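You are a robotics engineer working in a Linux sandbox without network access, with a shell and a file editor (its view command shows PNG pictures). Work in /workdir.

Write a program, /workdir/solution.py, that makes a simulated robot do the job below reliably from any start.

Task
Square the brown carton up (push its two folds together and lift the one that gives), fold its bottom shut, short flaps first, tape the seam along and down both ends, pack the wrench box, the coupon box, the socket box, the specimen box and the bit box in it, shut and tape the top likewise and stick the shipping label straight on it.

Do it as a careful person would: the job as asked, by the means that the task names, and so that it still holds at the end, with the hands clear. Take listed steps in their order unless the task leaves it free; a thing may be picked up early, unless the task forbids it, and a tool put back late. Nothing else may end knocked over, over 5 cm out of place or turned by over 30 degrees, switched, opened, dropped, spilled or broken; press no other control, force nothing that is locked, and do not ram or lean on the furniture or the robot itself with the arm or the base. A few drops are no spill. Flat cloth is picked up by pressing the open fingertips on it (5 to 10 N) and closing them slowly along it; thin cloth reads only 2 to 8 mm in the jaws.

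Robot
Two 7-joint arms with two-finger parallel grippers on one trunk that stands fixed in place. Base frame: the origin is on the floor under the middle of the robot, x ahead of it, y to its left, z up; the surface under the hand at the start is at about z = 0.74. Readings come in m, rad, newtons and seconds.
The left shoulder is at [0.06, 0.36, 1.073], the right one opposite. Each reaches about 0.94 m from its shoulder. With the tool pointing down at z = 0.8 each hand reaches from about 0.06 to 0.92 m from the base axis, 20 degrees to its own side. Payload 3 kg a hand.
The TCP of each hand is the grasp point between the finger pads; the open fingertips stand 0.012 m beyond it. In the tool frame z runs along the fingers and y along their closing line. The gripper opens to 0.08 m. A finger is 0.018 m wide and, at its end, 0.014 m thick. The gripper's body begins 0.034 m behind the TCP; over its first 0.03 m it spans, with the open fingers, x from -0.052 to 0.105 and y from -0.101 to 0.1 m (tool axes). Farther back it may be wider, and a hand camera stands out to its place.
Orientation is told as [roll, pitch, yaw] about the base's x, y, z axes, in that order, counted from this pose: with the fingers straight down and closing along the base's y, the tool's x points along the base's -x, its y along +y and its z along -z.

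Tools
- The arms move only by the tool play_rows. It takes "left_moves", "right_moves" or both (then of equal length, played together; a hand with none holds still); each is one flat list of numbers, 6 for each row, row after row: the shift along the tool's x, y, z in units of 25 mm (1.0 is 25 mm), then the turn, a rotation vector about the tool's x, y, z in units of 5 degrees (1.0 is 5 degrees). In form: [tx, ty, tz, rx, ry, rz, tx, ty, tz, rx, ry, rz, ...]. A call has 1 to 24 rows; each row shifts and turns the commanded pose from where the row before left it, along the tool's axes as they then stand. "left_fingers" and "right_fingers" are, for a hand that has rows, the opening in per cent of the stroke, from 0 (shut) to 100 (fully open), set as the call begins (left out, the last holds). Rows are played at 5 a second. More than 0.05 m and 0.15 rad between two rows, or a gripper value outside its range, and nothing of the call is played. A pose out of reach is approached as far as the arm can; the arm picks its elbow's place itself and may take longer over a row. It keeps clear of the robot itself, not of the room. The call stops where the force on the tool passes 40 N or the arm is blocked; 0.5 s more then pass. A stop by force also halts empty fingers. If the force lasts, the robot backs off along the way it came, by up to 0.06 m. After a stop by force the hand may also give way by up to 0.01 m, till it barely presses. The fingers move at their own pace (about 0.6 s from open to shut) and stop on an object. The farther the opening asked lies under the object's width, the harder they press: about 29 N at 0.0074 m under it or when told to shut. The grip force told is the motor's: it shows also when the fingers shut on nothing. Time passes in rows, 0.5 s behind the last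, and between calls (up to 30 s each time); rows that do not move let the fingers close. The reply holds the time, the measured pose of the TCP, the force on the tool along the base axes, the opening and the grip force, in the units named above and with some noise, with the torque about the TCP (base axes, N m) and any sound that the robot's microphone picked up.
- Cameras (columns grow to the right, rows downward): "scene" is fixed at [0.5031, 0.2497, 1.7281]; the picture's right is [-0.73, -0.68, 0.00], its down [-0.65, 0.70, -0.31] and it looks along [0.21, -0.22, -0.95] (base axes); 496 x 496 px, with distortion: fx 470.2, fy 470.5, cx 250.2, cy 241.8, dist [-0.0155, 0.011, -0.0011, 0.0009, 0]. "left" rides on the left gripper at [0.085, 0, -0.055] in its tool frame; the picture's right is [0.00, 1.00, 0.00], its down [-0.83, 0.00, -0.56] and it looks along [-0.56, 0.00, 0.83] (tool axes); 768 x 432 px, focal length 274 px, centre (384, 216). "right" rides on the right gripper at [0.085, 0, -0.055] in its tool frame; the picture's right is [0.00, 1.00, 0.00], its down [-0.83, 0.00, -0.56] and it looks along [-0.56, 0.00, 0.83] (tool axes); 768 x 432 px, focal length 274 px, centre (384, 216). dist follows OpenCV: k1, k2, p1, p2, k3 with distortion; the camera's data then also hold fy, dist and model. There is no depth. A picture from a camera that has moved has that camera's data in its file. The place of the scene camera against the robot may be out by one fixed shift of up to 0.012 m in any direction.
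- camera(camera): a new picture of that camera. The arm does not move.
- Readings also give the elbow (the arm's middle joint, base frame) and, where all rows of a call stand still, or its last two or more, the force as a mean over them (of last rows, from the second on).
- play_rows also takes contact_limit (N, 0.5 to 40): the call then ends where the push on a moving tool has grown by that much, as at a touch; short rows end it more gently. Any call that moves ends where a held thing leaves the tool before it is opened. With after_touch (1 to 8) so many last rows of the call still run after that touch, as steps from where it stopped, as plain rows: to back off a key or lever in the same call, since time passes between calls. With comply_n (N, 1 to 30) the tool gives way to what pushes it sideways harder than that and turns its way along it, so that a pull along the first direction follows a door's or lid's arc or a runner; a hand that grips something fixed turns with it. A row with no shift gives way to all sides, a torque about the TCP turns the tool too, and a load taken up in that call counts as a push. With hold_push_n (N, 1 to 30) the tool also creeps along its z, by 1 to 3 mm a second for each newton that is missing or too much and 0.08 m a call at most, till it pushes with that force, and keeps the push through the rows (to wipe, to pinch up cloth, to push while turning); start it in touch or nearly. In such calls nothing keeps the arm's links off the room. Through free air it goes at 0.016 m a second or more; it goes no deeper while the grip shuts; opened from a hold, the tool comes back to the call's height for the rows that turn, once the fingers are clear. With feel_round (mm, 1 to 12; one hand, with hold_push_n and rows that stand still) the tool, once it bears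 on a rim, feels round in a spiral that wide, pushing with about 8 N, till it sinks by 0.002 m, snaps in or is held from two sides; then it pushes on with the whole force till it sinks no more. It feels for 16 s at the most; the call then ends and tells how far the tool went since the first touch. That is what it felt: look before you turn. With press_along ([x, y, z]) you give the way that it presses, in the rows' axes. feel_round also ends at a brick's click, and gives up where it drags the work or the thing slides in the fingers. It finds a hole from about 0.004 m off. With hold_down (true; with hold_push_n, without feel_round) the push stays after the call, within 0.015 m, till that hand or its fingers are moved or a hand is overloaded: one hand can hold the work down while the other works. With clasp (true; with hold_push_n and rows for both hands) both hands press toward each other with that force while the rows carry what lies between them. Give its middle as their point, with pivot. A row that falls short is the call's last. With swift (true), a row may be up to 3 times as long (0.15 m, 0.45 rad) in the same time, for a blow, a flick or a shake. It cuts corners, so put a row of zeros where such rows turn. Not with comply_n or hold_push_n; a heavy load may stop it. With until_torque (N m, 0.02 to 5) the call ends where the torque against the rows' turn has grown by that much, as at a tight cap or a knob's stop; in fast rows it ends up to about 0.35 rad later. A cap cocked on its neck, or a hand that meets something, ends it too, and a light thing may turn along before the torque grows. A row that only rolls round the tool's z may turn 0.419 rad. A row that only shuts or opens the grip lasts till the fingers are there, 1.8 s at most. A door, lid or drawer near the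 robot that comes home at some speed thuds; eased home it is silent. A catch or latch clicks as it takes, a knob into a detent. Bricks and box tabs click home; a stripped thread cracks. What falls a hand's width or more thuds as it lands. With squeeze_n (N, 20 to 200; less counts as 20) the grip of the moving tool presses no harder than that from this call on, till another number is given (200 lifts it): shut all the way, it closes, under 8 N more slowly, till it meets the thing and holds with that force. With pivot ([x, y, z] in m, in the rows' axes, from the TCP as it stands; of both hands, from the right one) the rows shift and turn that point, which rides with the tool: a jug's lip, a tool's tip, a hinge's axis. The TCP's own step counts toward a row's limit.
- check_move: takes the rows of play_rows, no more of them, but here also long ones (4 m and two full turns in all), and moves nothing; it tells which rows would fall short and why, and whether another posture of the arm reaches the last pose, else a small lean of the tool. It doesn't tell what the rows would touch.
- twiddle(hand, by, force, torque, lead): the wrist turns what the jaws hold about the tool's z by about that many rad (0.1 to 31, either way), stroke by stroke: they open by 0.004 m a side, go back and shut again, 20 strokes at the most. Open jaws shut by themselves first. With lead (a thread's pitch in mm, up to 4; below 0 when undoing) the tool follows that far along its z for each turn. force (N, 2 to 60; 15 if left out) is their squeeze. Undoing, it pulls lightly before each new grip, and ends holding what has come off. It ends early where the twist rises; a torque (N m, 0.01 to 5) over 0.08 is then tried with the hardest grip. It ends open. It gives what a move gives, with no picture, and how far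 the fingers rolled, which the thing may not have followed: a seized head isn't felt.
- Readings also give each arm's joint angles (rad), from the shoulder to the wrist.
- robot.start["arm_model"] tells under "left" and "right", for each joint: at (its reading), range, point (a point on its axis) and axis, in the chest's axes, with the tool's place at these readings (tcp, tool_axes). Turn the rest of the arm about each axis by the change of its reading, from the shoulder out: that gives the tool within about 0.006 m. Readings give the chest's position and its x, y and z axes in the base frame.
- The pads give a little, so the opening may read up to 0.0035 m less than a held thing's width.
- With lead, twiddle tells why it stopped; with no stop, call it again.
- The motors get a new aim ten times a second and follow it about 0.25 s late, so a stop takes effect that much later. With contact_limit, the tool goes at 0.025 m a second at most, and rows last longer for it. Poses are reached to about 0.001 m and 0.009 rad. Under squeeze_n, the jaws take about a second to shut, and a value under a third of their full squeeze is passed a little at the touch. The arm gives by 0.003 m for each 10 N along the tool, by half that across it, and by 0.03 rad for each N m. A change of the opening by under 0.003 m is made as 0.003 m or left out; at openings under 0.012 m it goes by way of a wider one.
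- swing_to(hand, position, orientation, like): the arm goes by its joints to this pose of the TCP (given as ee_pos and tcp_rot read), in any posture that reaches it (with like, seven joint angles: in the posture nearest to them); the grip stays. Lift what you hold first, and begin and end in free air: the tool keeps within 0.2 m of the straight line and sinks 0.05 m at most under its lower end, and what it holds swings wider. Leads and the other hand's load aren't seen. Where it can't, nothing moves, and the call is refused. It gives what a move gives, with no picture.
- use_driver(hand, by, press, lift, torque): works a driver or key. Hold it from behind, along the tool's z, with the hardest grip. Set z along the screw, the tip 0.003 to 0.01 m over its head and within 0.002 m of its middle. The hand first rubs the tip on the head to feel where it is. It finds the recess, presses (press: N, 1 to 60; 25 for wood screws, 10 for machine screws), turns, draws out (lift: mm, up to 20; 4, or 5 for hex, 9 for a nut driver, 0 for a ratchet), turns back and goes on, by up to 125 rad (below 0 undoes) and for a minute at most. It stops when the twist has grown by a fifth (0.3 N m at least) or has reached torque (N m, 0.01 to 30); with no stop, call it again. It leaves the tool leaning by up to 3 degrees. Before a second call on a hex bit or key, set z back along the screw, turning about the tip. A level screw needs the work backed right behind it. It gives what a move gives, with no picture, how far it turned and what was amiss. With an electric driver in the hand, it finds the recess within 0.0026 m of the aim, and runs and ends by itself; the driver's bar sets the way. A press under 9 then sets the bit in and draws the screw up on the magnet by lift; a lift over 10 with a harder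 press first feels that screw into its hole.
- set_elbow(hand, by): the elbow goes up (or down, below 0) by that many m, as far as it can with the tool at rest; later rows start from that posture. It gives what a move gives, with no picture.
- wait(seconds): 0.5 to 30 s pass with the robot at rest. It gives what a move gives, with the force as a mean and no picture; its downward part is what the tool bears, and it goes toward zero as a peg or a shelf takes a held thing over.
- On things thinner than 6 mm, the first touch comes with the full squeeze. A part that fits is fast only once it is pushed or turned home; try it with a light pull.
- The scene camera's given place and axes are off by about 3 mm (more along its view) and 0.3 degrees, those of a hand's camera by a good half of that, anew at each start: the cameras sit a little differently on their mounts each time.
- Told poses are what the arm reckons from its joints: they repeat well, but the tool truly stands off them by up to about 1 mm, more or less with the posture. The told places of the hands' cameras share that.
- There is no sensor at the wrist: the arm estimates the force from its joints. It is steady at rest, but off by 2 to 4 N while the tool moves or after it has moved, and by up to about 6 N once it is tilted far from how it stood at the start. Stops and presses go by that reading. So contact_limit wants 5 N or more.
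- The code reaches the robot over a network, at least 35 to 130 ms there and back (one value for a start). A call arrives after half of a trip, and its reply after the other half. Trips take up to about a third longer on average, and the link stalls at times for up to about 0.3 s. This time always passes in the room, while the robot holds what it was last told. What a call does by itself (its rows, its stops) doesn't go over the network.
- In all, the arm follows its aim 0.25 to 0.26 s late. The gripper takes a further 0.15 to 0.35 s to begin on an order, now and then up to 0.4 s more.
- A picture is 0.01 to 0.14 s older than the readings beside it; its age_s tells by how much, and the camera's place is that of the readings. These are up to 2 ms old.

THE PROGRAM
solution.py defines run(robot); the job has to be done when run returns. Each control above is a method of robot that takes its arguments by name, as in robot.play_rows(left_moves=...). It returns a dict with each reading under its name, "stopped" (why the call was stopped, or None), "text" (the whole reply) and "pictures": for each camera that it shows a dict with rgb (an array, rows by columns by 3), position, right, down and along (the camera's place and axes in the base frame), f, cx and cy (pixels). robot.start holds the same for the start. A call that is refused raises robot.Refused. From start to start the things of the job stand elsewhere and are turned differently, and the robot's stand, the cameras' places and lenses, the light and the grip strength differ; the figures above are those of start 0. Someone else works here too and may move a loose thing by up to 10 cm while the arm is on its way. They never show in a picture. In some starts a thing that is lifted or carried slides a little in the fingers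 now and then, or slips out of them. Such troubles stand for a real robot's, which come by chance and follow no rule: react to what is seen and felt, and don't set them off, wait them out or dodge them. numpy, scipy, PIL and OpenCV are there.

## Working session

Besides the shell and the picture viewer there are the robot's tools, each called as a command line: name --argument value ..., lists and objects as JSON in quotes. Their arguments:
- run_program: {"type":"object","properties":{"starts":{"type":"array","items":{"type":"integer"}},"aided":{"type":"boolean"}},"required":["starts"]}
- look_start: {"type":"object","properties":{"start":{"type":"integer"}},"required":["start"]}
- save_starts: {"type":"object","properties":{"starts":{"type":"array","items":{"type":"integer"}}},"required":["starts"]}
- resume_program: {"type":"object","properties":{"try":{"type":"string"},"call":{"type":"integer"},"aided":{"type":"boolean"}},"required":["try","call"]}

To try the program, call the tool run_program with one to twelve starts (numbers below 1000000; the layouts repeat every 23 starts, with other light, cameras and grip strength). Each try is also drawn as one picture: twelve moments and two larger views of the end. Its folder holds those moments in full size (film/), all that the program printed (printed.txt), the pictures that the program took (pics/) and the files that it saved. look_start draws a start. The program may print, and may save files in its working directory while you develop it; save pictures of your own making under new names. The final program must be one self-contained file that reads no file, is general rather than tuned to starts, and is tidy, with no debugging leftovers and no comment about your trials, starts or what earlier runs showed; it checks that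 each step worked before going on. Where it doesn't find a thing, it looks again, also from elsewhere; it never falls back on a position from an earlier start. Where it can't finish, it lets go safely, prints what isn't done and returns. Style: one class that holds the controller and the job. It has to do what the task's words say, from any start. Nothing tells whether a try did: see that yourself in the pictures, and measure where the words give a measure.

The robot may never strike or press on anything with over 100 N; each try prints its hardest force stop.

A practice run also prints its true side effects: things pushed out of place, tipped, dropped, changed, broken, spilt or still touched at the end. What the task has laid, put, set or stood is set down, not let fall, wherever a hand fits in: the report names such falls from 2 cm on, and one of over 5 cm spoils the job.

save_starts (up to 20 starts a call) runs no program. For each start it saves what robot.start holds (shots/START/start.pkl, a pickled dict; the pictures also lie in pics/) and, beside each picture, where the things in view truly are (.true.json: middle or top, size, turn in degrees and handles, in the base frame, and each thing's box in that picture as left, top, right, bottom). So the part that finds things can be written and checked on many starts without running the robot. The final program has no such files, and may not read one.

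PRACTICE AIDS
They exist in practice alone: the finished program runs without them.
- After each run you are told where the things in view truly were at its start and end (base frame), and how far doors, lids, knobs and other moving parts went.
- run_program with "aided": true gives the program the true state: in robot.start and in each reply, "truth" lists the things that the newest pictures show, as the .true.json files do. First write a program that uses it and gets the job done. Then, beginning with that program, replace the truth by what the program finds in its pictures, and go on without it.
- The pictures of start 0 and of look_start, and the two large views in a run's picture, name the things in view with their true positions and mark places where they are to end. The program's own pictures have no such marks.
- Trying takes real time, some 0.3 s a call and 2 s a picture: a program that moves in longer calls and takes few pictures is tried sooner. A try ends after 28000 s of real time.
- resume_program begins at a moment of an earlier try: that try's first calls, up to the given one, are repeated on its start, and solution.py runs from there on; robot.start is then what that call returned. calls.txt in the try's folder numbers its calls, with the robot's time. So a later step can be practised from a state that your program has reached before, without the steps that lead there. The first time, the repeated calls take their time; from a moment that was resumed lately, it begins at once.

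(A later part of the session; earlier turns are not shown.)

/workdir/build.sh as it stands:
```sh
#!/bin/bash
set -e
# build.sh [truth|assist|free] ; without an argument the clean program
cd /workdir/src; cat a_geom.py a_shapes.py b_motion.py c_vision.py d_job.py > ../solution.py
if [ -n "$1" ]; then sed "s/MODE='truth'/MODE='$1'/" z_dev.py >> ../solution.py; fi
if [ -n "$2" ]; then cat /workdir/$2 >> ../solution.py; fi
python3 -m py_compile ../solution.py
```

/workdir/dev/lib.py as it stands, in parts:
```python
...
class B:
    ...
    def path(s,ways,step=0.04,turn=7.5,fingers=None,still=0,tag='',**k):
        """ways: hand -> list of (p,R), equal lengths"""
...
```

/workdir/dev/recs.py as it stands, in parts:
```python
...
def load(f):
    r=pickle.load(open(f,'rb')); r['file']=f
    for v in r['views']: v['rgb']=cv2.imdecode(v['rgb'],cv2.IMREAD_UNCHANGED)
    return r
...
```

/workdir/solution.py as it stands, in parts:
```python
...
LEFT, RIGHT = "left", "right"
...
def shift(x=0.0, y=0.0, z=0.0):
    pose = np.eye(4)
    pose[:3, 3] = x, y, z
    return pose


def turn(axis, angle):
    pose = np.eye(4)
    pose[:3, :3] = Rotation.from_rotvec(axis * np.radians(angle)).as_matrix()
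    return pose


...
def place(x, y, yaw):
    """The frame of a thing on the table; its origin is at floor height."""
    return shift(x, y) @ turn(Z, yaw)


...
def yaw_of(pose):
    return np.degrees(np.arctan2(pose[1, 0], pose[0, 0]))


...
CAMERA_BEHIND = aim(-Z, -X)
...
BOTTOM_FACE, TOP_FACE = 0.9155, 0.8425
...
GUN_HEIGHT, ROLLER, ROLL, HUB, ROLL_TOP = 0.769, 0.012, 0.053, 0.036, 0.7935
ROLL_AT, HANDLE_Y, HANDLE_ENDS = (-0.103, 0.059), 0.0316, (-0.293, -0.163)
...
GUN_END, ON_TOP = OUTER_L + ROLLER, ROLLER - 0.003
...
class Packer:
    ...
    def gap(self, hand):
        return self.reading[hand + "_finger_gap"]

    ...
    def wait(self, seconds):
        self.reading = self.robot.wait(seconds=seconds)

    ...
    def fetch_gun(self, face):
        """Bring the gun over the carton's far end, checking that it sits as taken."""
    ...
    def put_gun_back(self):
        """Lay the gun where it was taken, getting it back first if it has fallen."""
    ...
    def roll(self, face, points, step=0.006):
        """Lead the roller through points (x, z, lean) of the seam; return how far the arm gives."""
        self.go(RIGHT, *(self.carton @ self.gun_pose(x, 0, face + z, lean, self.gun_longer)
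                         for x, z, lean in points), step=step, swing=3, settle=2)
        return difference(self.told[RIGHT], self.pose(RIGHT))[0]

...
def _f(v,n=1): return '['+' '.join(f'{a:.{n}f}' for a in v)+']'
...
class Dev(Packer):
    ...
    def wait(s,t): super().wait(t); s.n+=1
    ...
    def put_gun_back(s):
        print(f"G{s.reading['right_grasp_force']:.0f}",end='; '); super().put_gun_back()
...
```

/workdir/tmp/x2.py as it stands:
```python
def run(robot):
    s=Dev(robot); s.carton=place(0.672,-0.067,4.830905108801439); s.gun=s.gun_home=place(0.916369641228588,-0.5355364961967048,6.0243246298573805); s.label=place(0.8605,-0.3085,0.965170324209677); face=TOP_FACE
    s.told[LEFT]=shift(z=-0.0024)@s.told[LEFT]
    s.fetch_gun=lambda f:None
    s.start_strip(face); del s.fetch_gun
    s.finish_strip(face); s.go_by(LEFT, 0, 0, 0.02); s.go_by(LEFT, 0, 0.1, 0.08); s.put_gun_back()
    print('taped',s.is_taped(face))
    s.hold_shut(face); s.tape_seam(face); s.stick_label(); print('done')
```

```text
truly, parts that move: brown carton back bottom flap turns from 90 (shut) to 0 (open) degrees: 0 at the start, -2.2 to 90.4 on the way, 90 at the end; brown carton back wall turns from 90 (shut) to 0 (open) degrees: 178 at the start, 45 to 178 on the way, 91.8 at the end; brown carton left bottom flap turns from 90 (shut) to 0 (open) degrees: 0 at the start, 0 to 152.3 on the way, 89.7 at the end; brown carton front bottom flap turns from 90 (shut) to 0 (open) degrees: 0 at the start, 0 to 90.4 on the way, 90 at the end; brown carton left wall turns from 90 (shut) to 0 (open) degrees: 2 at the start, 2 to 91.2 on the way, 88.2 at the end; brown carton back top flap turns from 90 (shut) to 0 (open) degrees: 0 at the start, -144.5 to 90 on the way, 89.7 at the end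; brown carton left top flap turns from 90 (shut) to 0 (open) degrees: 0 at the start, 0 to 113.3 on the way, 89.7 at the end; brown carton front top flap turns from 90 (shut) to 0 (open) degrees: 0 at the start, -140.3 to 90 on the way, 89.9 at the end
m [43 170] m [43 170] feel 2/1.7 feel 5/2.2 G42; wre f15 dip0 o0 y1; cou f6 dip0 o0 y88; soc f57 dip0 o0 y93; spe f11 dip0 o0 y94; @ 196 ['pack_box:1429', 'grip_box:1735', 'grip_box:1372'] Trouble in pack_box: the fingers missed the specimen box
spe f48 dip0 o0 y94; bit f43 dip6 o0 y177; m [42 168] m [42 172] feel 2/2.6 feel 2/2.4 G42; 322 take_label:1545 label NOT FOUND [13 71 2]
326 touch:532 stopped in row 9 (right hand): the force on the tool changed by as much as was asked; the 
label [18 19] [207 -285] -2.4; label [30 0] [207 -285] -2.4; label [30 0] [207 -285] -2.4; label [32 0] [207 -285] -2.4; @ 337 ['search:624'] Trouble in search: the label on the carton is not to be seen
341 touch:532 stopped in row 11 (right hand): the force on the tool changed by as much as was asked; the
label [36 84] [-1 35] -0.4; label [33 65] [-2 34] 0.0; The job is done.

start 138: the program ran to its end; ended at 1290 s after 535 calls; force stops 0; side effects: none; picture: runs/102_start138/film.png
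truly, at the start (base frame, m): brown carton middle [0.681, -0.005, 0.742], turned -91.0 degrees; wrench box middle [0.759, 0.342, 0.751], turned -6.0 degrees; brown carton inside top [0.639, -0.004, 0.818], turned -91.0 degrees; coupon box middle [0.698, 0.168, 0.752], turned -103.0 degrees; socket box middle [0.621, 0.214, 0.756], turned -81.0 degrees; specimen box middle [0.769, 0.22, 0.755], turned -82.0 degrees; bit box middle [0.856, 0.149, 0.754], turned -96.0 degrees; shipping label middle [0.939, -0.351, 0.815], turned -96.0 degrees; brown carton back bottom flap middle [0.593, -0.154, 0.751], turned to 0.0 degrees (shut 90.0, open 0.0); brown carton back wall middle [0.679, -0.155, 0.751], turned to 178.0 degrees (shut 90.0, open 0.0); brown carton back top flap middle [0.766, -0.156, 0.751], turned to 0.0 degrees (shut 90.0, open 0.0); brown carton front bottom flap middle [0.595, -0.004, 0.742], turned to 0.0 degrees (shut 90.0, open 0.0); brown carton left bottom flap middle [0.599, 0.026, 0.748], turned to 0.0 degrees (shut 90.0, open 0.0); brown carton left wall middle [0.682, 0.025, 0.748], turned to 2.0 degrees (shut 90.0, open 0.0); red tape gun middle [0.739, -0.422, 0.769], turned 26.0 degrees; brown carton front top flap middle [0.768, -0.006, 0.742], turned to 0.0 degrees (shut 90.0, open 0.0)
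truly, at the end (base frame, m): brown carton middle [0.673, 0.013, 0.79], turned 0.0 degrees; wrench box middle [0.695, -0.091, 0.759], turned 1.0 degrees; brown carton inside top [0.673, -0.064, 0.749], turned 0.0 degrees; coupon box middle [0.628, -0.038, 0.759], turned -179.0 degrees; socket box middle [0.722, -0.044, 0.764], turned 1.0 degrees; specimen box middle [0.662, -0.091, 0.785], turned -179.0 degrees; bit box middle [0.93, 0.121, 0.754], turned -99.0 degrees; shipping label middle [0.939, -0.351, 0.815], turned -96.0 degrees; brown carton front top flap middle [0.673, 0.052, 0.839], turned to -87.3 degrees (shut 90.0, open 0.0); brown carton back top flap middle [0.676, -0.178, 0.843], turned to -84.8 degrees (shut 90.0, open 0.0); red tape gun middle [0.753, -0.419, 0.769], turned 23.0 degrees; brown carton left top flap middle [0.568, -0.063, 0.873], turned to 0.0 degrees (shut 90.0, open 0.0); brown carton back wall middle [0.676, -0.14, 0.791], turned to 91.2 degrees (shut 90.0, open 0.0); brown carton left wall middle [0.568, -0.064, 0.791], turned to 88.8 degrees (shut 90.0, open 0.0); brown carton right top flap middle [0.782, -0.062, 0.873], turned to -0.0 degrees (shut 90.0, open 0.0); brown carton front bottom flap middle [0.673, -0.025, 0.742], turned to 89.4 degrees (shut 90.0, open 0.0)
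truly, parts that move: brown carton back bottom flap turns from 90 (shut) to 0 (open) degrees: 0 at the start, -2.2 to 90.6 on the way, 89.4 at the end; brown carton back wall turns from 90 (shut) to 0 (open) degrees: 178 at the start, 45 to 178 on the way, 91.2 at the end; brown carton back top flap turns from 90 (shut) to 0 (open) degrees: 0 at the start, -140.7 to 9.6 on the way, -84.8 at the end; brown carton front bottom flap turns from 90 (shut) to 0 (open) degrees: 0 at the start, 0 to 90.5 on the way, 89.4 at the end; brown carton left bottom flap turns from 90 (shut) to 0 (open) degrees: 0 at the start, 0 to 155.7 on the way, 89.6 at the end; brown carton left wall turns from 90 (shut) to 0 (open) degrees: 2 at the start, 2 to 92.6 on the way, 88.8 at the end; brown carton front top flap turns from 90 (shut) to 0 (open) degrees: 0 at the start, -145.1 to 1.3 on the way, -87.3 at the end; brown carton left top flap turns from 90 (shut) to 0 (open) degrees: 0 at the start, 0 to 0 on the way, 0 at the end
the held thing left the tool; the commanded pose is now th
@ 197 ['start_strip:1245', 'fetch_gun:1022', 'go:509'] Trouble in start_strip: the move was stopped: stopped in row 22 (right hand): the held thing left the tool; the commanded pose is now the measured one
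G15; 205 fallen 4 [0.871 -0.207] -166 None
208 right_gun:1092 stopped in row 8 (right hand): the force on the tool changed by as much as was asked; the 
@ 208 ['recover_gun:1170', 'right_gun:1092', 'go:509'] Trouble in recover_gun: the move was stopped: stopped in row 8 (right hand): the force on the tool changed by as much as was asked; the commanded pose now lies on the row's line, as far along as the tool got
217 fallen 4 [0.870 -0.207] -162 None
222 right_gun:1098 stopped in row 16 (right hand): the held thing left the tool; the commanded pose is now th
@ 222 ['recover_gun:1170', 'right_gun:1098', 'go:509'] Trouble in recover_gun: the move was stopped: stopped in row 16 (right hand): the held thing left the tool; the commanded pose is now the measured one
231 fallen 0 [0.728 -0.208] -170 None
235 touch:532 stopped in row 9 (right hand): the force on the tool changed by as much as was asked; the 
250 fallen 0 [0.643 -0.461] -169 None
272 fallen 0 [0.649 -0.464] -1 None
m [42 169] m [42 166] m [40 170] feel 2/6.8 feel 11/0.2 G22; m [43 168] m [43 176] feel 2/6.8 feel 11/1.0 G22; wre f26 dip0 o0 y174; soc f17 dip0 o0 y99; 442 grip_box:1373 stopped in row 4 (left hand): the held thing left the tool; the commanded pose is now the 
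@ 442 ['pack_box:1427', 'make_room:1399', 'grip_box:1735'] Trouble in pack_box: the move was stopped: stopped in row 4 (left hand): the held thing left the tool; the commanded pose is now the measured one
soc f17 dip0 o0 y100; cou f17 dip0 o0 y77; soc f105 dip0 o0 y101; spe f40 dip0 o0 y98; bit f14 dip6 o0 y174; @ 507 ['pack_box:1429', 'grip_box:1735', 'grip_box:1372'] Trouble in pack_box: the fingers missed the bit box
@ 515 ['pack_box:1425', 'hover:1361', 'plan_grasp:1346'] Trouble in pack_box: the bit box is out of reach
@ 520 ['pack_box:1425', 'hover:1361', 'plan_grasp:1346'] Trouble in pack_box: the bit box is out of reach
@ 525 ['pack_box:1425', 'hover:1361', 'plan_grasp:1346'] Trouble in pack_box: the bit box is out of reach
@ 530 ['pack_box:1425', 'hover:1361', 'plan_grasp:1346'] Trouble in pack_box: the bit box is out of reach
@ 535 ['pack:1464'] Trouble in pack: could not pack the bit box
Not done: pack the boxes, shut the top, tape the top, stick the label on
```

```bash
cd /workdir; cat runs/102_start129/printed.txt | cut -c1-400 | head -20; sed -n '/^24[0-9] /,$p' runs/102_start129/log.txt | cut -c1-330 | head -48
```

```text
m [38 165] m [36 167] feel 5/3.7 feel 5/1.8 G40; wre f15 dip0 o0 y1; cou f10 dip0 o0 y88; soc f58 dip0 o0 y93; spe f11 dip0 o0 y94; bit f41 dip6 o0 y177; m [37 165] m [37 168] 260 start_strip:1249 right hand out of reach, approached as far as the arm can: row 3 (row 3: joint 4 at its en heard: rip
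@ 260 ['start_strip:1249', 'roll:1222', 'go:509'] Trouble in start_strip: the right hand fell short of its pose
G40; 261 leave_seam:1034 right hand out of reach, approached as far as the arm can: row 1 (row 1: joint 4 at its en heard: snap, rip
@ 261 ['lay_gun_down:1041', 'leave_seam:1034', 'go:509'] Trouble in lay_gun_down: the right hand fell short of its pose
262 leave_seam:1034 right hand out of reach, approached as far as the arm can: row 1 (row 1: joint 4 at its en
@ 262 ['lay_gun_down:1041', 'leave_seam:1034', 'go:509'] Trouble in lay_gun_down: the right hand fell short of its pose
263 leave_seam:1034 right hand out of reach, approached as far as the arm can: row 1 (row 1: joint 4 at its en
@ 263 ['lay_gun_down:1041', 'leave_seam:1034', 'go:509'] Trouble in lay_gun_down: the right hand fell short of its pose
264 leave_seam:1034 right hand out of reach, approached as far as the arm can: row 1 (row 1: joint 4 at its en heard: rip
@ 264 ['lay_gun_down:1041', 'leave_seam:1034', 'go:509'] Trouble in lay_gun_down: the right hand fell short of its pose
265 leave_seam:1034 right hand out of reach, approached as far as the arm can: row 1 (row 1: joint 4 at its en
@ 265 ['lay_gun_down:1041', 'leave_seam:1034', 'go:509'] Trouble in lay_gun_down: the right hand fell short of its pose
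266 leave_seam:1034 right hand out of reach, approached as far as the arm can: row 1 (row 1: joint 4 at its en
@ 266 ['lay_gun_down:1041', 'leave_seam:1034', 'go:509'] Trouble in lay_gun_down: the right hand fell short of its pose
267 leave_seam:1034 right hand out of reach, approached as far as the arm can: row 1 (row 1: joint 4 at its en
@ 267 ['lay_gun_down:1041', 'leave_seam:1034', 'go:509'] Trouble in lay_gun_down: the right hand fell short of its pose
268 leave_seam:1034 right hand out of reach, approached as far as the arm can: row 1 (row 1: joint 4 at its en
@ 268 ['lay_gun_down:1041', 'leave_seam:1034', 'go:509'] Trouble in lay_gun_down: the right hand fell short of its pose
269 leave_seam:1034 right hand out of reach, approached as far as the arm can: row 1 (row 1: joint 4 at its en
@ 269 ['lay_gun_down:1041', 'leave_seam:1034', 'go:509'] Trouble in lay_gun_down: the right hand fell short of its pose
240 shut_top:1514 539s l e[-0.5 -0.1 -0.2] F[-1 1 -1] g59.6/0 q[-0.6 1.0 1.2 2.2 0.8 -0.3 -0.6]
241 shut_top:1515 545s l e[0.4 -1.4 2.5] F[2 -0 4] g59.6/0 q[1.1 0.7 -0.4 1.8 0.1 0.5 0.8]
242 shut_top:1515 546s l e[0.7 -2.2 4.5] F[2 -2 6] g59.3/0 q[1.1 0.7 -0.4 1.8 0.1 0.5 0.8]
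243 shut_top:1518 547s r e[-0.9 0.0 0.5] F[-1 0 1] g24.6/0 q[0.1 0.8 0.2 1.5 0.7 0.9 -1.9]
244 shut_top:1519 548s r e[-0.9 -0.2 0.2] F[-2 1 1] g24.6/0 q[-0.1 0.6 0.1 1.6 0.7 1.1 -2.0]
245 tape_seam:1283 551s r e[-0.7 -0.2 0.9] F[-1 0 1] g79.6/0 q[0.2 0.5 -0.1 1.7 0.1 0.9 -1.5]
246 tape_seam:1285 look left
247 tape_seam:1285 look right
247 tape_seam:1285 carton ok [21] [0.674 -0.066] 6.1 moved [4 2] 
248 find_gun:991 556s r e[0.2 -0.2 -1.0] F[-2 1 1] g79.6/0 q[0.2 0.6 -0.4 1.9 0.3 0.8 -0.6]
249 find_gun:993 look right
249 find_gun:993 gun ok [26 77] [0.891 -0.498] 10.2 moved [0 2] 
250 grip_handle:1001 558s r e[0.2 -0.4 0.3] F[-1 2 1] g59.6/0 q[0.1 0.7 -0.4 1.7 0.3 0.8 -0.6]
251 grip_handle:1002 561s r e[-0.6 -0.1 -0.3] F[-1 1 0] g59.6/0 q[0.1 0.8 -0.3 1.7 0.4 0.7 -0.6]
252 grip_handle:1003 564s r e[-0.3 0.1 0.1] F[-1 2 1] g21.9/40 q[0.1 0.8 -0.3 1.7 0.4 0.7 -0.6]
253 take_gun:1012 look right
254 take_gun:1013 567s r e[-0.3 0.3 -0.3] F[1 1 -4] g21.9/40 q[0.3 0.2 -0.5 2.1 0.2 0.8 -0.2]
255 fetch_gun:1022 573s r e[-0.1 -1.4 -0.1] F[-2 -1 -0] g21.9/39 q[0.1 1.1 -0.1 0.9 1.6 1.6 1.1]
256 fetch_gun:1022 575s r e[0.0 0.7 -1.1] F[-2 -0 1] g21.9/40 q[0.2 1.1 -0.1 0.8 1.6 1.6 1.1]
257 fetch_gun:1025 look right
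258 start_strip:1247 578s r e[-2.6 -1.0 -2.2] F[-3 -0 -1] g21.9/40 q[0.1 1.5 0.4 0.4 1.2 1.5 1.2]
259 start_strip:1248 580s r e[2.1 -1.1 0.4] F[6 0 -0] g22.1/40 q[0.1 1.7 0.4 0.1 1.2 1.5 1.3] heard: rip
260 start_strip:1249 581s r e[7.6 0.4 -68.0] F[6 -1 -2] g22.1/40 q[0.1 1.7 0.2 0.1 1.4 1.6 1.3] right hand out of reach, approached as far as the arm can: row 3 (row 3: joint 4 at its end (1 is at the shoulder); short by 0.005 m and 0.0 rad) heard: rip
261 leave_seam:1034 582s r e[193.5 249.0 -154.6] F[5 1 -1] g22.1/40 q[0.1 1.6 0.2 0.1 1.4 1.6 1.4] right hand out of reach, approached as far as the arm can: row 1 (row 1: joint 4 at its end (1 is at the shoulder); short by 0.012 m and 0.0 rad) heard: snap, rip
262 leave_seam:1034 582s r e[194.3 244.9 -145.1] F[4 -0 -0] g22.1/40 q[0.1 1.6 0.1 0.1 1.5 1.6 1.4] right hand out of reach, approached as far as the arm can: row 1 (row 1: joint 4 at its end (1 is at the shoulder); short by 0.012 m and 0.0 rad)
263 leave_seam:1034 583s r e[194.8 240.6 -135.1] F[3 -1 -1] g22.1/40 q[0.1 1.6 0.1 0.1 1.5 1.6 1.4] right hand out of reach, approached as far as the arm can: row 1 (row 1: joint 4 at its end (1 is at the shoulder); short by 0.012 m and 0.0 rad)
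264 leave_seam:1034 584s r e[195.0 236.4 -125.4] F[3 -1 -1] g22.1/40 q[0.1 1.6 0.1 0.1 1.4 1.6 1.4] right hand out of reach, approached as far as the arm can: row 1 (row 1: joint 4 at its end (1 is at the shoulder); short by 0.012 m and 0.0 rad) heard: rip
265 leave_seam:1034 585s r e[195.4 232.0 -114.4] F[4 -1 1] g22.1/40 q[0.1 1.6 0.1 0.1 1.5 1.6 1.4] right hand out of reach, approached as far as the arm can: row 1 (row 1: joint 4 at its end (1 is at the shoulder); short by 0.012 m and 0.0 rad)
266 leave_seam:1034 586s r e[195.2 228.3 -105.6] F[1 -0 0] g22.1/40 q[0.1 1.6 0.1 0.1 1.5 1.6 1.5] right hand out of reach, approached as far as the arm can: row 1 (row 1: joint 4 at its end (1 is at the shoulder); short by 0.011 m and 0.0 rad)
267 leave_seam:1034 586s r e[195.2 224.0 -96.3] F[-2 -1 -0] g21.9/40 q[0.1 1.6 0.1 0.1 1.5 1.6 1.5] right hand out of reach, approached as far as the arm can: row 1 (row 1: joint 4 at its end (1 is at the shoulder); short by 0.012 m and 0.0 rad)
268 leave_seam:1034 587s r e[195.1 219.2 -86.8] F[-2 -2 0] g21.9/40 q[0.1 1.6 0.1 0.1 1.5 1.6 1.5] right hand out of reach, approached as far as the arm can: row 1 (row 1: joint 4 at its end (1 is at the shoulder); short by 0.011 m and 0.0 rad)
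269 leave_seam:1034 588s r e[195.2 215.9 -76.3] F[-2 -0 -0] g21.9/40 q[0.1 1.5 0.1 0.1 1.5 1.7 1.5] right hand out of reach, approached as far as the arm can: row 1 (row 1: joint 4 at its end (1 is at the shoulder); short by 0.011 m and 0.0 rad)
270 leave_seam:1034 589s r e[195.1 213.7 -73.0] F[-2 1 -1] g21.9/40 q[0.1 1.5 0.1 0.1 1.5 1.7 1.5] right hand out of reach, approached as far as the arm can: row 1 (row 1: joint 4 at its end (1 is at the shoulder); short by 0.022 m and 0.0 rad)
271 leave_seam:1034 590s r e[194.6 212.3 -70.0] F[-1 0 -0] g21.9/40 q[0.1 1.5 0.1 0.1 1.5 1.7 1.5] right hand out of reach, approached as far as the arm can: row 1 (row 1: joint 4 at its end (1 is at the shoulder); short by 0.022 m and 0.0 rad)
272 leave_seam:1034 590s r e[194.2 210.1 -66.6] F[-1 0 -1] g21.9/40 q[0.1 1.5 0.1 0.1 1.5 1.7 1.5] right hand out of reach, approached as far as the arm can: row 1 (row 1: joint 4 at its end (1 is at the shoulder); short by 0.022 m and 0.0 rad)
273 leave_seam:1034 591s r e[193.5 209.0 -63.3] F[-1 -0 -1] g21.9/40 q[0.1 1.5 0.1 0.1 1.5 1.7 1.5] right hand out of reach, approached as far as the arm can: row 1 (row 1: joint 4 at its end (1 is at the shoulder); short by 0.022 m and 0.0 rad)
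274 leave_seam:1034 592s r e[193.5 206.9 -60.0] F[-2 -1 -1] g21.9/40 q[0.1 1.5 0.0 0.1 1.6 1.7 1.5] right hand out of reach, approached as far as the arm can: row 1 (row 1: joint 4 at its end (1 is at the shoulder); short by 0.022 m and 0.0 rad)
275 leave_seam:1034 593s r e[192.3 205.4 -57.4] F[-2 -2 -0] g21.9/40 q[0.1 1.5 0.0 0.1 1.6 1.7 1.5] right hand out of reach, approached as far as the arm can: row 1 (row 1: joint 4 at its end (1 is at the shoulder); short by 0.022 m and 0.0 rad)
276 leave_seam:1034 594s r e[191.7 203.8 -53.2] F[-2 -2 0] g21.9/40 q[0.1 1.5 0.0 0.1 1.6 1.7 1.5] right hand out of reach, approached as far as the arm can: row 1 (row 1: joint 4 at its end (1 is at the shoulder); short by 0.022 m and 0.0 rad)
277 leave_seam:1034 594s r e[191.2 201.7 -50.3] F[-1 -1 -1] g21.9/40 q[0.1 1.5 0.0 0.1 1.6 1.7 1.5] right hand out of reach, approached as far as the arm can: row 1 (row 1: joint 4 at its end (1 is at the shoulder); short by 0.021 m and 0.0 rad)
278 leave_seam:1034 595s r e[190.2 198.6 -43.1] F[-3 -2 0] g21.9/40 q[0.1 1.5 0.0 0.1 1.6 1.7 1.5] right hand out of reach, approached as far as the arm can: row 1 (row 1: joint 4 at its end (1 is at the shoulder); short by 0.018 m and 0.0 rad)
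279 leave_seam:1034 597s r e[189.4 196.8 -38.1] F[-2 -1 -1] g21.9/40 q[0.1 1.5 0.0 0.1 1.6 1.7 1.6] right hand out of reach, approached as far as the arm can: row 1 (row 1: joint 4 at its end (1 is at the shoulder); short by 0.021 m and 0.0 rad)
280 leave_seam:1034 597s r e[188.9 195.1 -35.2] F[-2 -1 -0] g21.9/40 q[0.0 1.5 0.0 0.1 1.6 1.7 1.5] right hand out of reach, approached as far as the arm can: row 1 (row 1: joint 4 at its end (1 is at the shoulder); short by 0.021 m and 0.0 rad) heard: snap
281 withdraw:547 599s l e[0.8 -3.8 9.0] F[0 -1 6] g74.3/0 q[1.1 0.7 -0.4 1.8 0.1 0.5 0.8]
282 withdraw:548 601s l e[0.5 -0.4 -0.1] F[0 -1 -0] g74.7/0 q[1.2 0.6 -0.5 1.9 0.0 0.5 0.8]
283 withdraw:549 602s l e[0.3 -0.3 -0.2] F[1 -0 -1] g74.7/0 q[1.2 0.4 -0.5 1.8 -0.0 0.7 0.8]
```

```bash
cd /workdir && grep -n -E "start_strip|finish_strip|is_taped|tape_seam|press_again" runs/102_start134/log.txt | tail -42 | sed 's/ q\[[^]]*\]//' | cut -c1-200; python3 tmp/t1.py 102_start134
```

```text
208:185 tape_seam:1283 478s r e[-1.0 -0.1 -0.6] F[1 -0 -0] g80.0/0
209:186 tape_seam:1285 look left
210:187 tape_seam:1285 look right
211:187 tape_seam:1285 carton ok [21] [0.673 -0.064] -0.4 moved [-4 -1] 
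233:207 press_again:1276 522s l e[0.1 0.3 0.0] F[1 2 4] g50.8/1
234:208 press_again:1278 523s l e[0.5 -0.3 3.5] F[0 2 10] g49.0/0
235:209 tape_seam:1283 526s r e[-0.9 -0.2 -1.2] F[0 0 1] g80.0/0
236:210 tape_seam:1285 look left
237:211 tape_seam:1285 look right
238:211 tape_seam:1285 carton ok [20] [0.673 -0.064] -0.2 moved [-3 1] 
250:222 start_strip:1247 552s r e[-1.5 1.0 -0.3] F[2 -0 -1] g22.0/21
251:223 start_strip:1248 554s r e[-0.3 -0.3 0.3] F[6 0 -1] g22.3/21
252:224 start_strip:1249 559s r e[-2.3 0.4 -0.1] F[3 -0 -3] g22.0/20 heard: rip
253:225 start_strip:1250 560s r e[-2.2 0.3 -0.4] F[2 1 -3] g22.0/21
254:226 start_strip:1250 561s r e[-2.5 0.4 1.2] F[3 2 5] g22.0/21 heard: rip
255:227 start_strip:1250 562s r e[-2.6 0.5 4.1] F[4 2 9] g22.0/21
256:228 start_strip:1254 565s r e[-2.5 0.3 2.8] F[4 1 7] g22.0/21 heard: rip, rip
257:229 finish_strip:1261 566s l e[0.4 0.4 -2.4] F[0 3 -1] g49.9/0
258:230 finish_strip:1262 568s l e[1.2 0.7 -1.6] F[-1 0 0] g49.9/0
259:231 finish_strip:1263 571s l e[0.2 1.1 -2.4] F[-1 0 0] g80.0/0
260:232 finish_strip:1264 572s l e[0.3 0.8 4.2] F[-3 2 15] g79.7/0
261:233 finish_strip:1265 578s r e[-2.7 -0.3 3.3] F[4 1 11] g22.0/21 heard: rip, rip, rip, rip
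262:234 finish_strip:1265 583s r e[-3.1 -0.3 -0.2] F[3 1 7] g22.3/21 heard: rip, rip, rip
263:235 finish_strip:1266 588s r e[-2.9 -1.0 -1.5] F[2 2 0] g22.0/21
264:236 finish_strip:1266 591s r e[-2.9 -0.8 -1.7] F[2 1 -0] g22.0/22
265:237 finish_strip:1268 592s r e[-2.2 -1.3 -2.2] F[1 1 -1] g22.0/22
266:238 finish_strip:1268 593s r e[-3.5 -0.7 -2.0] F[-1 3 -1] g22.0/21
267:239 finish_strip:1268 594s r e[-3.6 -1.1 -1.6] F[-3 3 -1] g22.3/22 heard: rip
268:240 finish_strip:1268 596s r e[-3.7 -0.6 -1.8] F[-3 3 -1] g22.9/21 heard: rip
269:241 finish_strip:1268 597s r e[-4.3 -0.7 -1.4] F[-4 2 -1] g23.2/21
270:242 finish_strip:1270 600s r e[-4.1 -0.4 -1.9] F[-3 2 0] g23.6/21 heard: rip
271:243 finish_strip:1272 604s r e[-3.6 -0.8 -1.9] F[2 0 -2] g22.0/21 heard: snap
272:244 tape_seam:1293 605s l e[0.6 1.2 -1.8] F[-1 1 0] g80.0/0
273:245 tape_seam:1294 607s l e[1.8 1.4 -2.3] F[-0 0 -0] g80.0/0
284:255 is_taped:1206 631s l e[1.0 0.3 -1.9] F[-1 1 -0] g80.0/0 r e[-1.9 1.0 -1.4] F[2 -0 -0] g80.0/0 q[0.0 0.3 0.2 1.8 -0.1 1.1 -1.3]
285:256 is_taped:1207 look left
286:257 is_taped:1207 look right
287:257 is_taped:1207 carton ok [25] [0.676 -0.062] -1.1 moved [0 1] 
288:258 is_taped:1210 635s l e[-0.2 0.6 -0.1] F[-1 2 1] g80.0/0 r e[0.3 0.4 1.6] F[0 1 -0] g80.0/0 q[0.1 0.8 0.3 1.1 -0.2 1.2 -2.0]
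289:259 is_taped:1215 look left
290:260 is_taped:1215 look right
291:261 is_taped:1217 638s l e[0.4 -0.5 -0.1] F[-2 2 -0] g80.0/0 r e[0.1 -0.7 -1.1] F[2 2 -0] g80.0/0 q[0.0 0.3 0.2 1.8 -0.1 1.1 -1.3]
102_start134/look_25 [[0.39, 0.42, 0.49, 0.45, 0.46], [0.58, 0.57, 0.52, 0.42, 0.39]]
  end 180 [0.43, 0.42, 0.41, 0.4, 0.39, 0.24]
  end 0 [0.37, 0.03, 0.0, 0.0, 0.0, 0.01]
```

```bash
cd /workdir && python3 - <<'E'
import sys; sys.path.insert(0,'/workdir/dev')
from recs import *
from solution import *
r=load('runs/089_start117/look_259_fetch_gun.pkl'); C=r['carton']
open('tmp/x2.py','w').write(f'''def run(robot):
    s=Dev(robot); s.carton=place({C[0,3]},{C[1,3]},{yaw_of(C)}); face=TOP_FACE
    def r(*p,step=0.006):
        e=s.roll(face,[p],step); h=[l for l in s.reading['text'].split('\\n') if 'heard' in l]; s.wait(0.6); h+=[l for l in s.reading['text'].split('\\n') if 'heard' in l]
        print(_f(np.array(p[:2])*1e3,0),_f(s.reading['right_contact_force'],1),_f(s.reading['right_wrist_torque'][1:2],2),f"{{s.gap(RIGHT)*1e3:.1f}}",*h); return h
    r(GUN_END+0.014,-0.045,-12,step=0.025)
    for d in np.arange(0.002,-0.0141,-0.001):
        if r(GUN_END+d,-0.045,-12): break
    for z in np.arange(-0.04,0.001,0.005): r(GUN_END+d+0.002,z,-12)
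''')
E
./build.sh dev tmp/x2.py
```

```text
(no output)
```

resume_program --try "089_start117" --call 259

```text
start 117: the program ran to its end; ended at 653 s after 42 calls; force stops 0; side effects: sp carton back top is still touched; sp carton front top is still touched; sp gun is still touched; picture: runs/103_start117/film.png
truly, at the start (base frame, m): brown carton middle [0.676, -0.018, 0.742], turned -89.0 degrees; wrench box middle [0.793, 0.32, 0.751], turned -2.0 degrees; brown carton inside top [0.634, -0.019, 0.818], turned -89.0 degrees; coupon box middle [0.707, 0.199, 0.752], turned -85.0 degrees; socket box middle [0.605, 0.168, 0.756], turned -106.0 degrees; specimen box middle [0.782, 0.198, 0.755], turned -104.0 degrees; bit box middle [0.899, 0.223, 0.754], turned -78.0 degrees; shipping label middle [0.863, -0.309, 0.815], turned -90.0 degrees; brown carton back bottom flap middle [0.594, -0.17, 0.751], turned to 0.0 degrees (shut 90.0, open 0.0); brown carton back wall middle [0.68, -0.168, 0.751], turned to 178.0 degrees (shut 90.0, open 0.0); brown carton back top flap middle [0.766, -0.166, 0.751], turned to 0.0 degrees (shut 90.0, open 0.0); brown carton front bottom flap middle [0.59, -0.02, 0.742], turned to 0.0 degrees (shut 90.0, open 0.0); brown carton left bottom flap middle [0.593, 0.01, 0.748], turned to 0.0 degrees (shut 90.0, open 0.0); brown carton left wall middle [0.676, 0.012, 0.748], turned to 2.0 degrees (shut 90.0, open 0.0); label feeder middle [0.896, -0.308, 0.777], turned -90.0 degrees; brown carton front top flap middle [0.763, -0.016, 0.742], turned to 0.0 degrees (shut 90.0, open 0.0)
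truly, at the end (base frame, m): brown carton middle [0.657, 0.01, 0.79], turned 5.0 degrees; bit box middle [0.704, -0.041, 0.803], turned 98.0 degrees; shipping label middle [0.863, -0.309, 0.815], turned -90.0 degrees; brown carton left top flap middle [0.599, -0.071, 0.834], turned to 89.7 degrees (shut 90.0, open 0.0); red tape gun middle [0.804, -0.057, 0.989], turned 5.0 degrees; brown carton left wall middle [0.561, -0.077, 0.79], turned to 87.4 degrees (shut 90.0, open 0.0); brown carton front top flap middle [0.661, -0.028, 0.838], turned to 90.0 degrees (shut 90.0, open 0.0); brown carton back top flap middle [0.674, -0.105, 0.838], turned to 89.7 degrees (shut 90.0, open 0.0); brown carton back wall middle [0.678, -0.143, 0.79], turned to 92.6 degrees (shut 90.0, open 0.0); brown carton right top flap middle [0.736, -0.062, 0.834], turned to 89.7 degrees (shut 90.0, open 0.0); brown carton right wall middle [0.774, -0.057, 0.79], turned to 87.4 degrees (shut 90.0, open 0.0); leaflet middle [1.078, 0.019, 0.873], turned -83.0 degrees; label feeder middle [0.896, -0.308, 0.777], turned -90.0 degrees
truly, parts that move: brown carton back bottom flap turns from 90 (shut) to 0 (open) degrees: 0 at the start, 0 to 0 on the way, 0 at the end; brown carton back wall turns from 90 (shut) to 0 (open) degrees: 178 at the start, 92.6 to 178 on the way, 92.6 at the end; brown carton back top flap turns from 90 (shut) to 0 (open) degrees: 0 at the start, 0 to 89.7 on the way, 89.7 at the end; brown carton front bottom flap turns from 90 (shut) to 0 (open) degrees: 0 at the start, 0 to 0 on the way, 0 at the end; brown carton left bottom flap turns from 90 (shut) to 0 (open) degrees: 0 at the start, 0 to 0 on the way, 0 at the end; brown carton left wall turns from 90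 (shut) to 0 (open) degrees: 2 at the start, 2 to 87.4 on the way, 87.4 at the end; brown carton front top flap turns from 90 (shut) to 0 (open) degrees: 0 at the start, 0 to 90 on the way, 90 at the end; brown carton left top flap turns from 90 (shut) to 0 (open) degrees: 89.7 at the start, 89.7 to 89.7 on the way, 89.7 at the end
[134 -45] [1.7 2.1 -5.3] [-0.14] 21.9
[122 -45] [1.7 3.6 -5.7] [-0.21] 21.9
[122 -45] [1.9 3.1 -5.2] [-0.23] 21.9
[120 -45] [2.1 3.1 -5.6] [-0.21] 21.9
[120 -45] [3.1 2.7 -5.6] [-0.25] 21.9
[118 -45] [2.9 3.0 -5.6] [-0.36] 21.9
[118 -45] [3.9 2.8 -5.3] [-0.60] 21.9
[116 -45] [4.0 1.9 -4.7] [-0.74] 21.9
[115 -45] [4.3 1.4 -5.1] [-0.78] 21.9
[114 -45] [5.7 1.6 -5.0] [-0.92] 21.9
[113 -45] [5.7 1.6 -5.0] [-0.91] 21.9
[112 -45] [6.0 2.7 -4.9] [-1.01] 22.1 heard: rip
[114 -40] [4.8 2.0 -6.6] [-0.65] 22.1
[114 -35] [4.3 1.9 -5.4] [-0.64] 22.1
[114 -30] [4.5 2.9 -5.6] [-0.60] 22.1
[114 -25] [3.9 2.5 -5.6] [-0.59] 22.1
[114 -20] [1.6 2.4 -5.8] [-0.68] 22.1
[114 -15] [2.7 3.2 -5.4] [-0.69] 22.1
[114 -10] [3.8 2.4 -5.5] [-0.78] 22.1
[114 -5] [3.1 2.4 -4.2] [-0.68] 22.1
[114 -0] [3.0 2.0 -3.1] [-0.57] 22.1
```

```bash
cd /workdir; cut -c1-300 runs/102_start138/printed.txt | head -30; python3 tmp/t1.py 102 | grep -A2 "look" | grep -E "look|end 0" | cut -c1-90 | paste - - | awk '{print $1, $(NF-5),$(NF-4),$(NF-3),$(NF-2),$(NF-1),$NF}'
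```

```text
m [39 166] m [39 172] feel 2/3.4 feel 11/1.1 G22; m [41 166] m [41 172] feel 2/3.9 feel 11/1.1 G22; m [39 164] 197 fetch_gun:1022 heard: thud stopped in row 22 (right hand): the held thing left the tool; the commanded pose is now th
@ 197 ['start_strip:1245', 'fetch_gun:1022', 'go:509'] Trouble in start_strip: the move was stopped: stopped in row 22 (right hand): the held thing left the tool; the commanded pose is now the measured one
G15; 205 fallen 4 [0.871 -0.207] -166 None
208 right_gun:1092 stopped in row 8 (right hand): the force on the tool changed by as much as was asked; the 
@ 208 ['recover_gun:1170', 'right_gun:1092', 'go:509'] Trouble in recover_gun: the move was stopped: stopped in row 8 (right hand): the force on the tool changed by as much as was asked; the commanded pose now lies on the row's line, as far along as the tool got
217 fallen 4 [0.870 -0.207] -162 None
222 right_gun:1098 stopped in row 16 (right hand): the held thing left the tool; the commanded pose is now th
@ 222 ['recover_gun:1170', 'right_gun:1098', 'go:509'] Trouble in recover_gun: the move was stopped: stopped in row 16 (right hand): the held thing left the tool; the commanded pose is now the measured one
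231 fallen 0 [0.728 -0.208] -170 None
235 touch:532 stopped in row 9 (right hand): the force on the tool changed by as much as was asked; the 
250 fallen 0 [0.643 -0.461] -169 None
272 fallen 0 [0.649 -0.464] -1 None
m [42 169] m [42 166] m [40 170] feel 2/6.8 feel 11/0.2 G22; m [43 168] m [43 176] feel 2/6.8 feel 11/1.0 G22; wre f26 dip0 o0 y174; soc f17 dip0 o0 y99; 442 grip_box:1373 stopped in row 4 (left hand): the held thing left the tool; the commanded pose is now the 
@ 442 ['pack_box:1427', 'make_room:1399', 'grip_box:1735'] Trouble in pack_box: the move was stopped: stopped in row 4 (left hand): the held thing left the tool; the commanded pose is now the measured one
soc f17 dip0 o0 y100; cou f17 dip0 o0 y77; soc f105 dip0 o0 y101; spe f40 dip0 o0 y98; bit f14 dip6 o0 y174; @ 507 ['pack_box:1429', 'grip_box:1735', 'grip_box:1372'] Trouble in pack_box: the fingers missed the bit box
@ 515 ['pack_box:1425', 'hover:1361', 'plan_grasp:1346'] Trouble in pack_box: the bit box is out of reach
@ 520 ['pack_box:1425', 'hover:1361', 'plan_grasp:1346'] Trouble in pack_box: the bit box is out of reach
@ 525 ['pack_box:1425', 'hover:1361', 'plan_grasp:1346'] Trouble in pack_box: the bit box is out of reach
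@ 530 ['pack_box:1425', 'hover:1361', 'plan_grasp:1346'] Trouble in pack_box: the bit box is out of reach
@ 535 ['pack:1464'] Trouble in pack: could not pack the bit box
Not done: pack the boxes, shut the top, tape the top, stick the label on
102_start127/look_17 [0.38, 0.38, 0.38, 0.37, 0.37, 0.11]
102_start127/look_36 [0.39, 0.35, 0.35, 0.35, 0.34, 0.31]
102_start128/look_12 [0.39, 0.39, 0.39, 0.41, 0.42, 0.32]
102_start128/look_29 [0.51, 0.41, 0.39, 0.38, 0.38, 0.37]
102_start129/look_12 [0.36, 0.35, 0.36, 0.37, 0.37, 0.17]
102_start130/look_12 [0.36, 0.37, 0.38, 0.38, 0.37, 0.09]
102_start130/look_28 [0.42, 0.37, 0.36, 0.35, 0.36, 0.34]
102_start131/look_12 [0.36, 0.36, 0.38, 0.4, 0.3, 0.01]
102_start131/look_28 [0.37, 0.36, 0.36, 0.35, 0.34, 0.31]
102_start132/look_12 [0.35, 0.34, 0.34, 0.35, 0.31, 0.01]
102_start132/look_28 [0.33, 0.32, 0.3, 0.3, 0.29, 0.27]
102_start133/look_12 [0.39, 0.39, 0.38, 0.38, 0.39, 0.24]
102_start133/look_30 [0.4, 0.37, 0.37, 0.35, 0.33, 0.33]
102_start134/look_25 [0.37, 0.03, 0.0, 0.0, 0.0, 0.01]
102_start135/look_12 [0.39, 0.38, 0.39, 0.41, 0.4, 0.22]
102_start135/look_29 [0.43, 0.37, 0.37, 0.37, 0.36, 0.36]
102_start136/look_12 [0.36, 0.36, 0.36, 0.39, 0.38, 0.36]
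102_start136/look_28 [0.34, 0.32, 0.31, 0.31, 0.3, 0.27]
102_start137/look_12 [0.38, 0.37, 0.38, 0.4, 0.37, 0.12]
102_start137/look_30 [0.39, 0.36, 0.36, 0.34, 0.33, 0.32]
102_start138/look_12 [0.31, 0.01, 0.0, 0.01, 0.01, -0.0]
102_start138/look_17 [0.29, 0.04, 0.01, -0.01, -0.0, 0.01]
102_start138/look_33 [0.32, 0.02, 0.0, -0.0, -0.0, 0.0]
102_start138/look_39 [0.36, 0.35, 0.32, 0.04, 0.0, 0.01]
```

```bash
cd /workdir && python3 - <<'E'
import sys; sys.path.insert(0,'/workdir/dev')
from recs import *
from solution import *
r=load('runs/089_start117/look_081_find_gun.pkl'); C=r['carton']; r2=load('runs/089_start117/look_085_take_gun.pkl')
P=lambda F:f'place({F[0,3]},{F[1,3]},{yaw_of(F)})'
open('tmp/x2.py','w').write(f'''def run(robot):
    global GUN_GRIP
    s=Dev(robot); s.carton={P(C)}; s.gun={P(r2['gun'])}; s.label={P(r['label'])}; face=BOTTOM_FACE
    def r(*p,step=0.006):
        e=s.roll(face,[p],step); h=[l for l in s.reading['text'].split('\\n') if 'heard' in l]
        return s.reading['right_contact_force'][0],s.reading['right_wrist_torque'][1],s.gap(RIGHT)*1e3,''.join(h)[7:]
    for pitch,dz,dx in ((0,0,0),(-11,0,0),(12,0,-0.002),(0,-0.004,0.003)):
        GUN_GRIP=shift(-0.172+dx,HANDLE_Y,GUN_HEIGHT+dz)@turn(Y,pitch)@CAMERA_BEHIND
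        try: s.fetch_gun(face)
        except RuntimeError as e: print(e)
        print('GRIP',pitch,dz,dx)
        for lean in (0,-18):
            r(GUN_END+0.012,-0.05,lean,step=0.02); f0,t0,_,_=r(GUN_END+0.005,-0.05,lean); o=[]
            for d in (-0.005,-0.01,-0.015,-0.02,-0.025):
                f,t,g,h=r(GUN_END+d,-0.05,lean); o.append(f'{{f-f0:.1f}}/{{t0-t:.2f}}/{{g:.1f}} {{h}}')
            print(' lean',lean,' | '.join(o))
        r(GUN_END+0.014,-0.05,-6); r(GUN_END+0.014,0.03,-6,step=0.02)
        s.put_gun_back()
''')
E
./build.sh dev tmp/x2.py
```

```text
(no output)
```

resume_program --try "089_start117" --call 79

```text
start 117: the program ran to its end; ended at 471 s after 140 calls; force stops 0; side effects: sp carton back bottom is still touched; sp carton front bottom is still touched; picture: runs/104_start117/film.png
truly, at the start (base frame, m): brown carton middle [0.676, -0.018, 0.742], turned -89.0 degrees; wrench box middle [0.793, 0.32, 0.751], turned -2.0 degrees; brown carton inside top [0.634, -0.019, 0.818], turned -89.0 degrees; coupon box middle [0.707, 0.199, 0.752], turned -85.0 degrees; socket box middle [0.605, 0.168, 0.756], turned -106.0 degrees; specimen box middle [0.782, 0.198, 0.755], turned -104.0 degrees; bit box middle [0.899, 0.223, 0.754], turned -78.0 degrees; shipping label middle [0.863, -0.309, 0.815], turned -90.0 degrees; brown carton back bottom flap middle [0.594, -0.17, 0.751], turned to 0.0 degrees (shut 90.0, open 0.0); brown carton back wall middle [0.68, -0.168, 0.751], turned to 178.0 degrees (shut 90.0, open 0.0); brown carton back top flap middle [0.766, -0.166, 0.751], turned to 0.0 degrees (shut 90.0, open 0.0); brown carton front bottom flap middle [0.59, -0.02, 0.742], turned to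 0.0 degrees (shut 90.0, open 0.0); brown carton left bottom flap middle [0.593, 0.01, 0.748], turned to 0.0 degrees (shut 90.0, open 0.0); brown carton left wall middle [0.676, 0.012, 0.748], turned to 2.0 degrees (shut 90.0, open 0.0); label feeder middle [0.896, -0.308, 0.777], turned -90.0 degrees; brown carton front top flap middle [0.763, -0.016, 0.742], turned to 0.0 degrees (shut 90.0, open 0.0)
truly, at the end (base frame, m): brown carton middle [0.675, 0.013, 0.864], turned -179.0 degrees; wrench box middle [0.793, 0.32, 0.751], turned -2.0 degrees; brown carton inside top [0.676, -0.063, 0.906], turned -179.0 degrees; coupon box middle [0.707, 0.199, 0.752], turned -85.0 degrees; socket box middle [0.605, 0.168, 0.756], turned -106.0 degrees; specimen box middle [0.782, 0.198, 0.755], turned -104.0 degrees; bit box middle [0.899, 0.223, 0.754], turned -78.0 degrees; shipping label middle [0.863, -0.309, 0.815], turned -90.0 degrees; brown carton back bottom flap middle [0.67, -0.102, 0.912], turned to 89.6 degrees (shut 90.0, open 0.0); brown carton front bottom flap middle [0.675, -0.025, 0.912], turned to 89.9 degrees (shut 90.0, open 0.0); brown carton back wall middle [0.671, -0.14, 0.864], turned to 92.5 degrees (shut 90.0, open 0.0); brown carton left bottom flap middle [0.742, -0.061, 0.907], turned to 91.5 degrees (shut 90.0, open 0.0); brown carton back top flap middle [0.671, -0.14, 0.778], turned to 0.8 degrees (shut 90.0, open 0.0); brown carton left wall middle [0.78, -0.062, 0.864], turned to 87.5 degrees (shut 90.0, open 0.0); brown carton front top flap middle [0.675, 0.013, 0.778], turned to 0.6 degrees (shut 90.0, open 0.0); red tape gun middle [0.799, -0.498, 0.769], turned 7.0 degrees
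truly, parts that move: brown carton back bottom flap turns from 90 (shut) to 0 (open) degrees: 0 at the start, -2.2 to 90 on the way, 89.6 at the end; brown carton back wall turns from 90 (shut) to 0 (open) degrees: 178 at the start, 45 to 178 on the way, 92.5 at the end; brown carton back top flap turns from 90 (shut) to 0 (open) degrees: 0 at the start, 0 to 5 on the way, 0.8 at the end; brown carton front bottom flap turns from 90 (shut) to 0 (open) degrees: 0 at the start, 0 to 90.2 on the way, 89.9 at the end; brown carton left bottom flap turns from 90 (shut) to 0 (open) degrees: 0 at the start, 0 to 151.8 on the way, 91.5 at the end; brown carton left wall turns from 90 (shut) to 0 (open) degrees: 2 at the start, 2 to 135 on the way, 87.5 at the end; brown carton front top flap turns from 90 (shut) to 0 (open) degrees: 0 at the start, 0 to 1.2 on the way, 0.6 at the end; brown carton left top flap turns from 90 (shut) to 0 (open) degrees: 0 at the start, 0 to 0 on the way, -0 at the end
m [38 166] m [38 168] GRIP 0 0 0
 lean 0 4.8/0.66/21.9  | 4.3/0.72/22.4  | 4.5/0.73/23.0  | 5.4/0.74/23.5  | 6.6/0.74/24.0 
 lean -18 4.4/0.60/22.3  | 5.5/0.75/23.0  | 6.1/0.78/23.5  | 6.0/0.85/24.1  | 5.3/0.82/24.8 
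G21; m [36 247] m [36 252] GRIP -11 0 0
 lean 0 4.4/0.61/22.1  | 4.6/0.66/22.6  | 5.3/0.74/23.1  | 4.5/0.78/23.6  | 5.3/0.78/24.1 
 lean -18 4.8/0.73/22.4  | 5.0/0.79/23.0  | 4.9/0.82/23.6  | 6.1/0.83/24.3  | 6.4/0.80/25.2 
G20; m [42 116] m [39 117] GRIP 12 0 -0.002
 lean 0 4.5/0.70/22.3  | 4.4/0.73/22.8  | 4.7/0.78/23.1  | 5.2/0.80/23.6  | 4.9/0.86/24.1 
 lean -18 6.0/0.67/22.4  | 6.2/0.72/23.0  | 7.4/0.76/23.6  | 6.2/0.73/24.1  | 5.7/0.73/24.8 
G21; m [49 182] m [49 184] GRIP 0 -0.004 0.003
 lean 0 3.6/0.66/22.3  | 5.3/0.64/22.6  | 5.5/0.65/23.0  | 6.0/0.77/23.5  | 6.3/0.88/24.0 
 lean -18 5.3/0.80/22.4  | 6.0/0.89/23.1  | 5.3/0.83/23.8  | 6.2/0.90/24.5  | 6.0/0.89/25.2 
G21;
```

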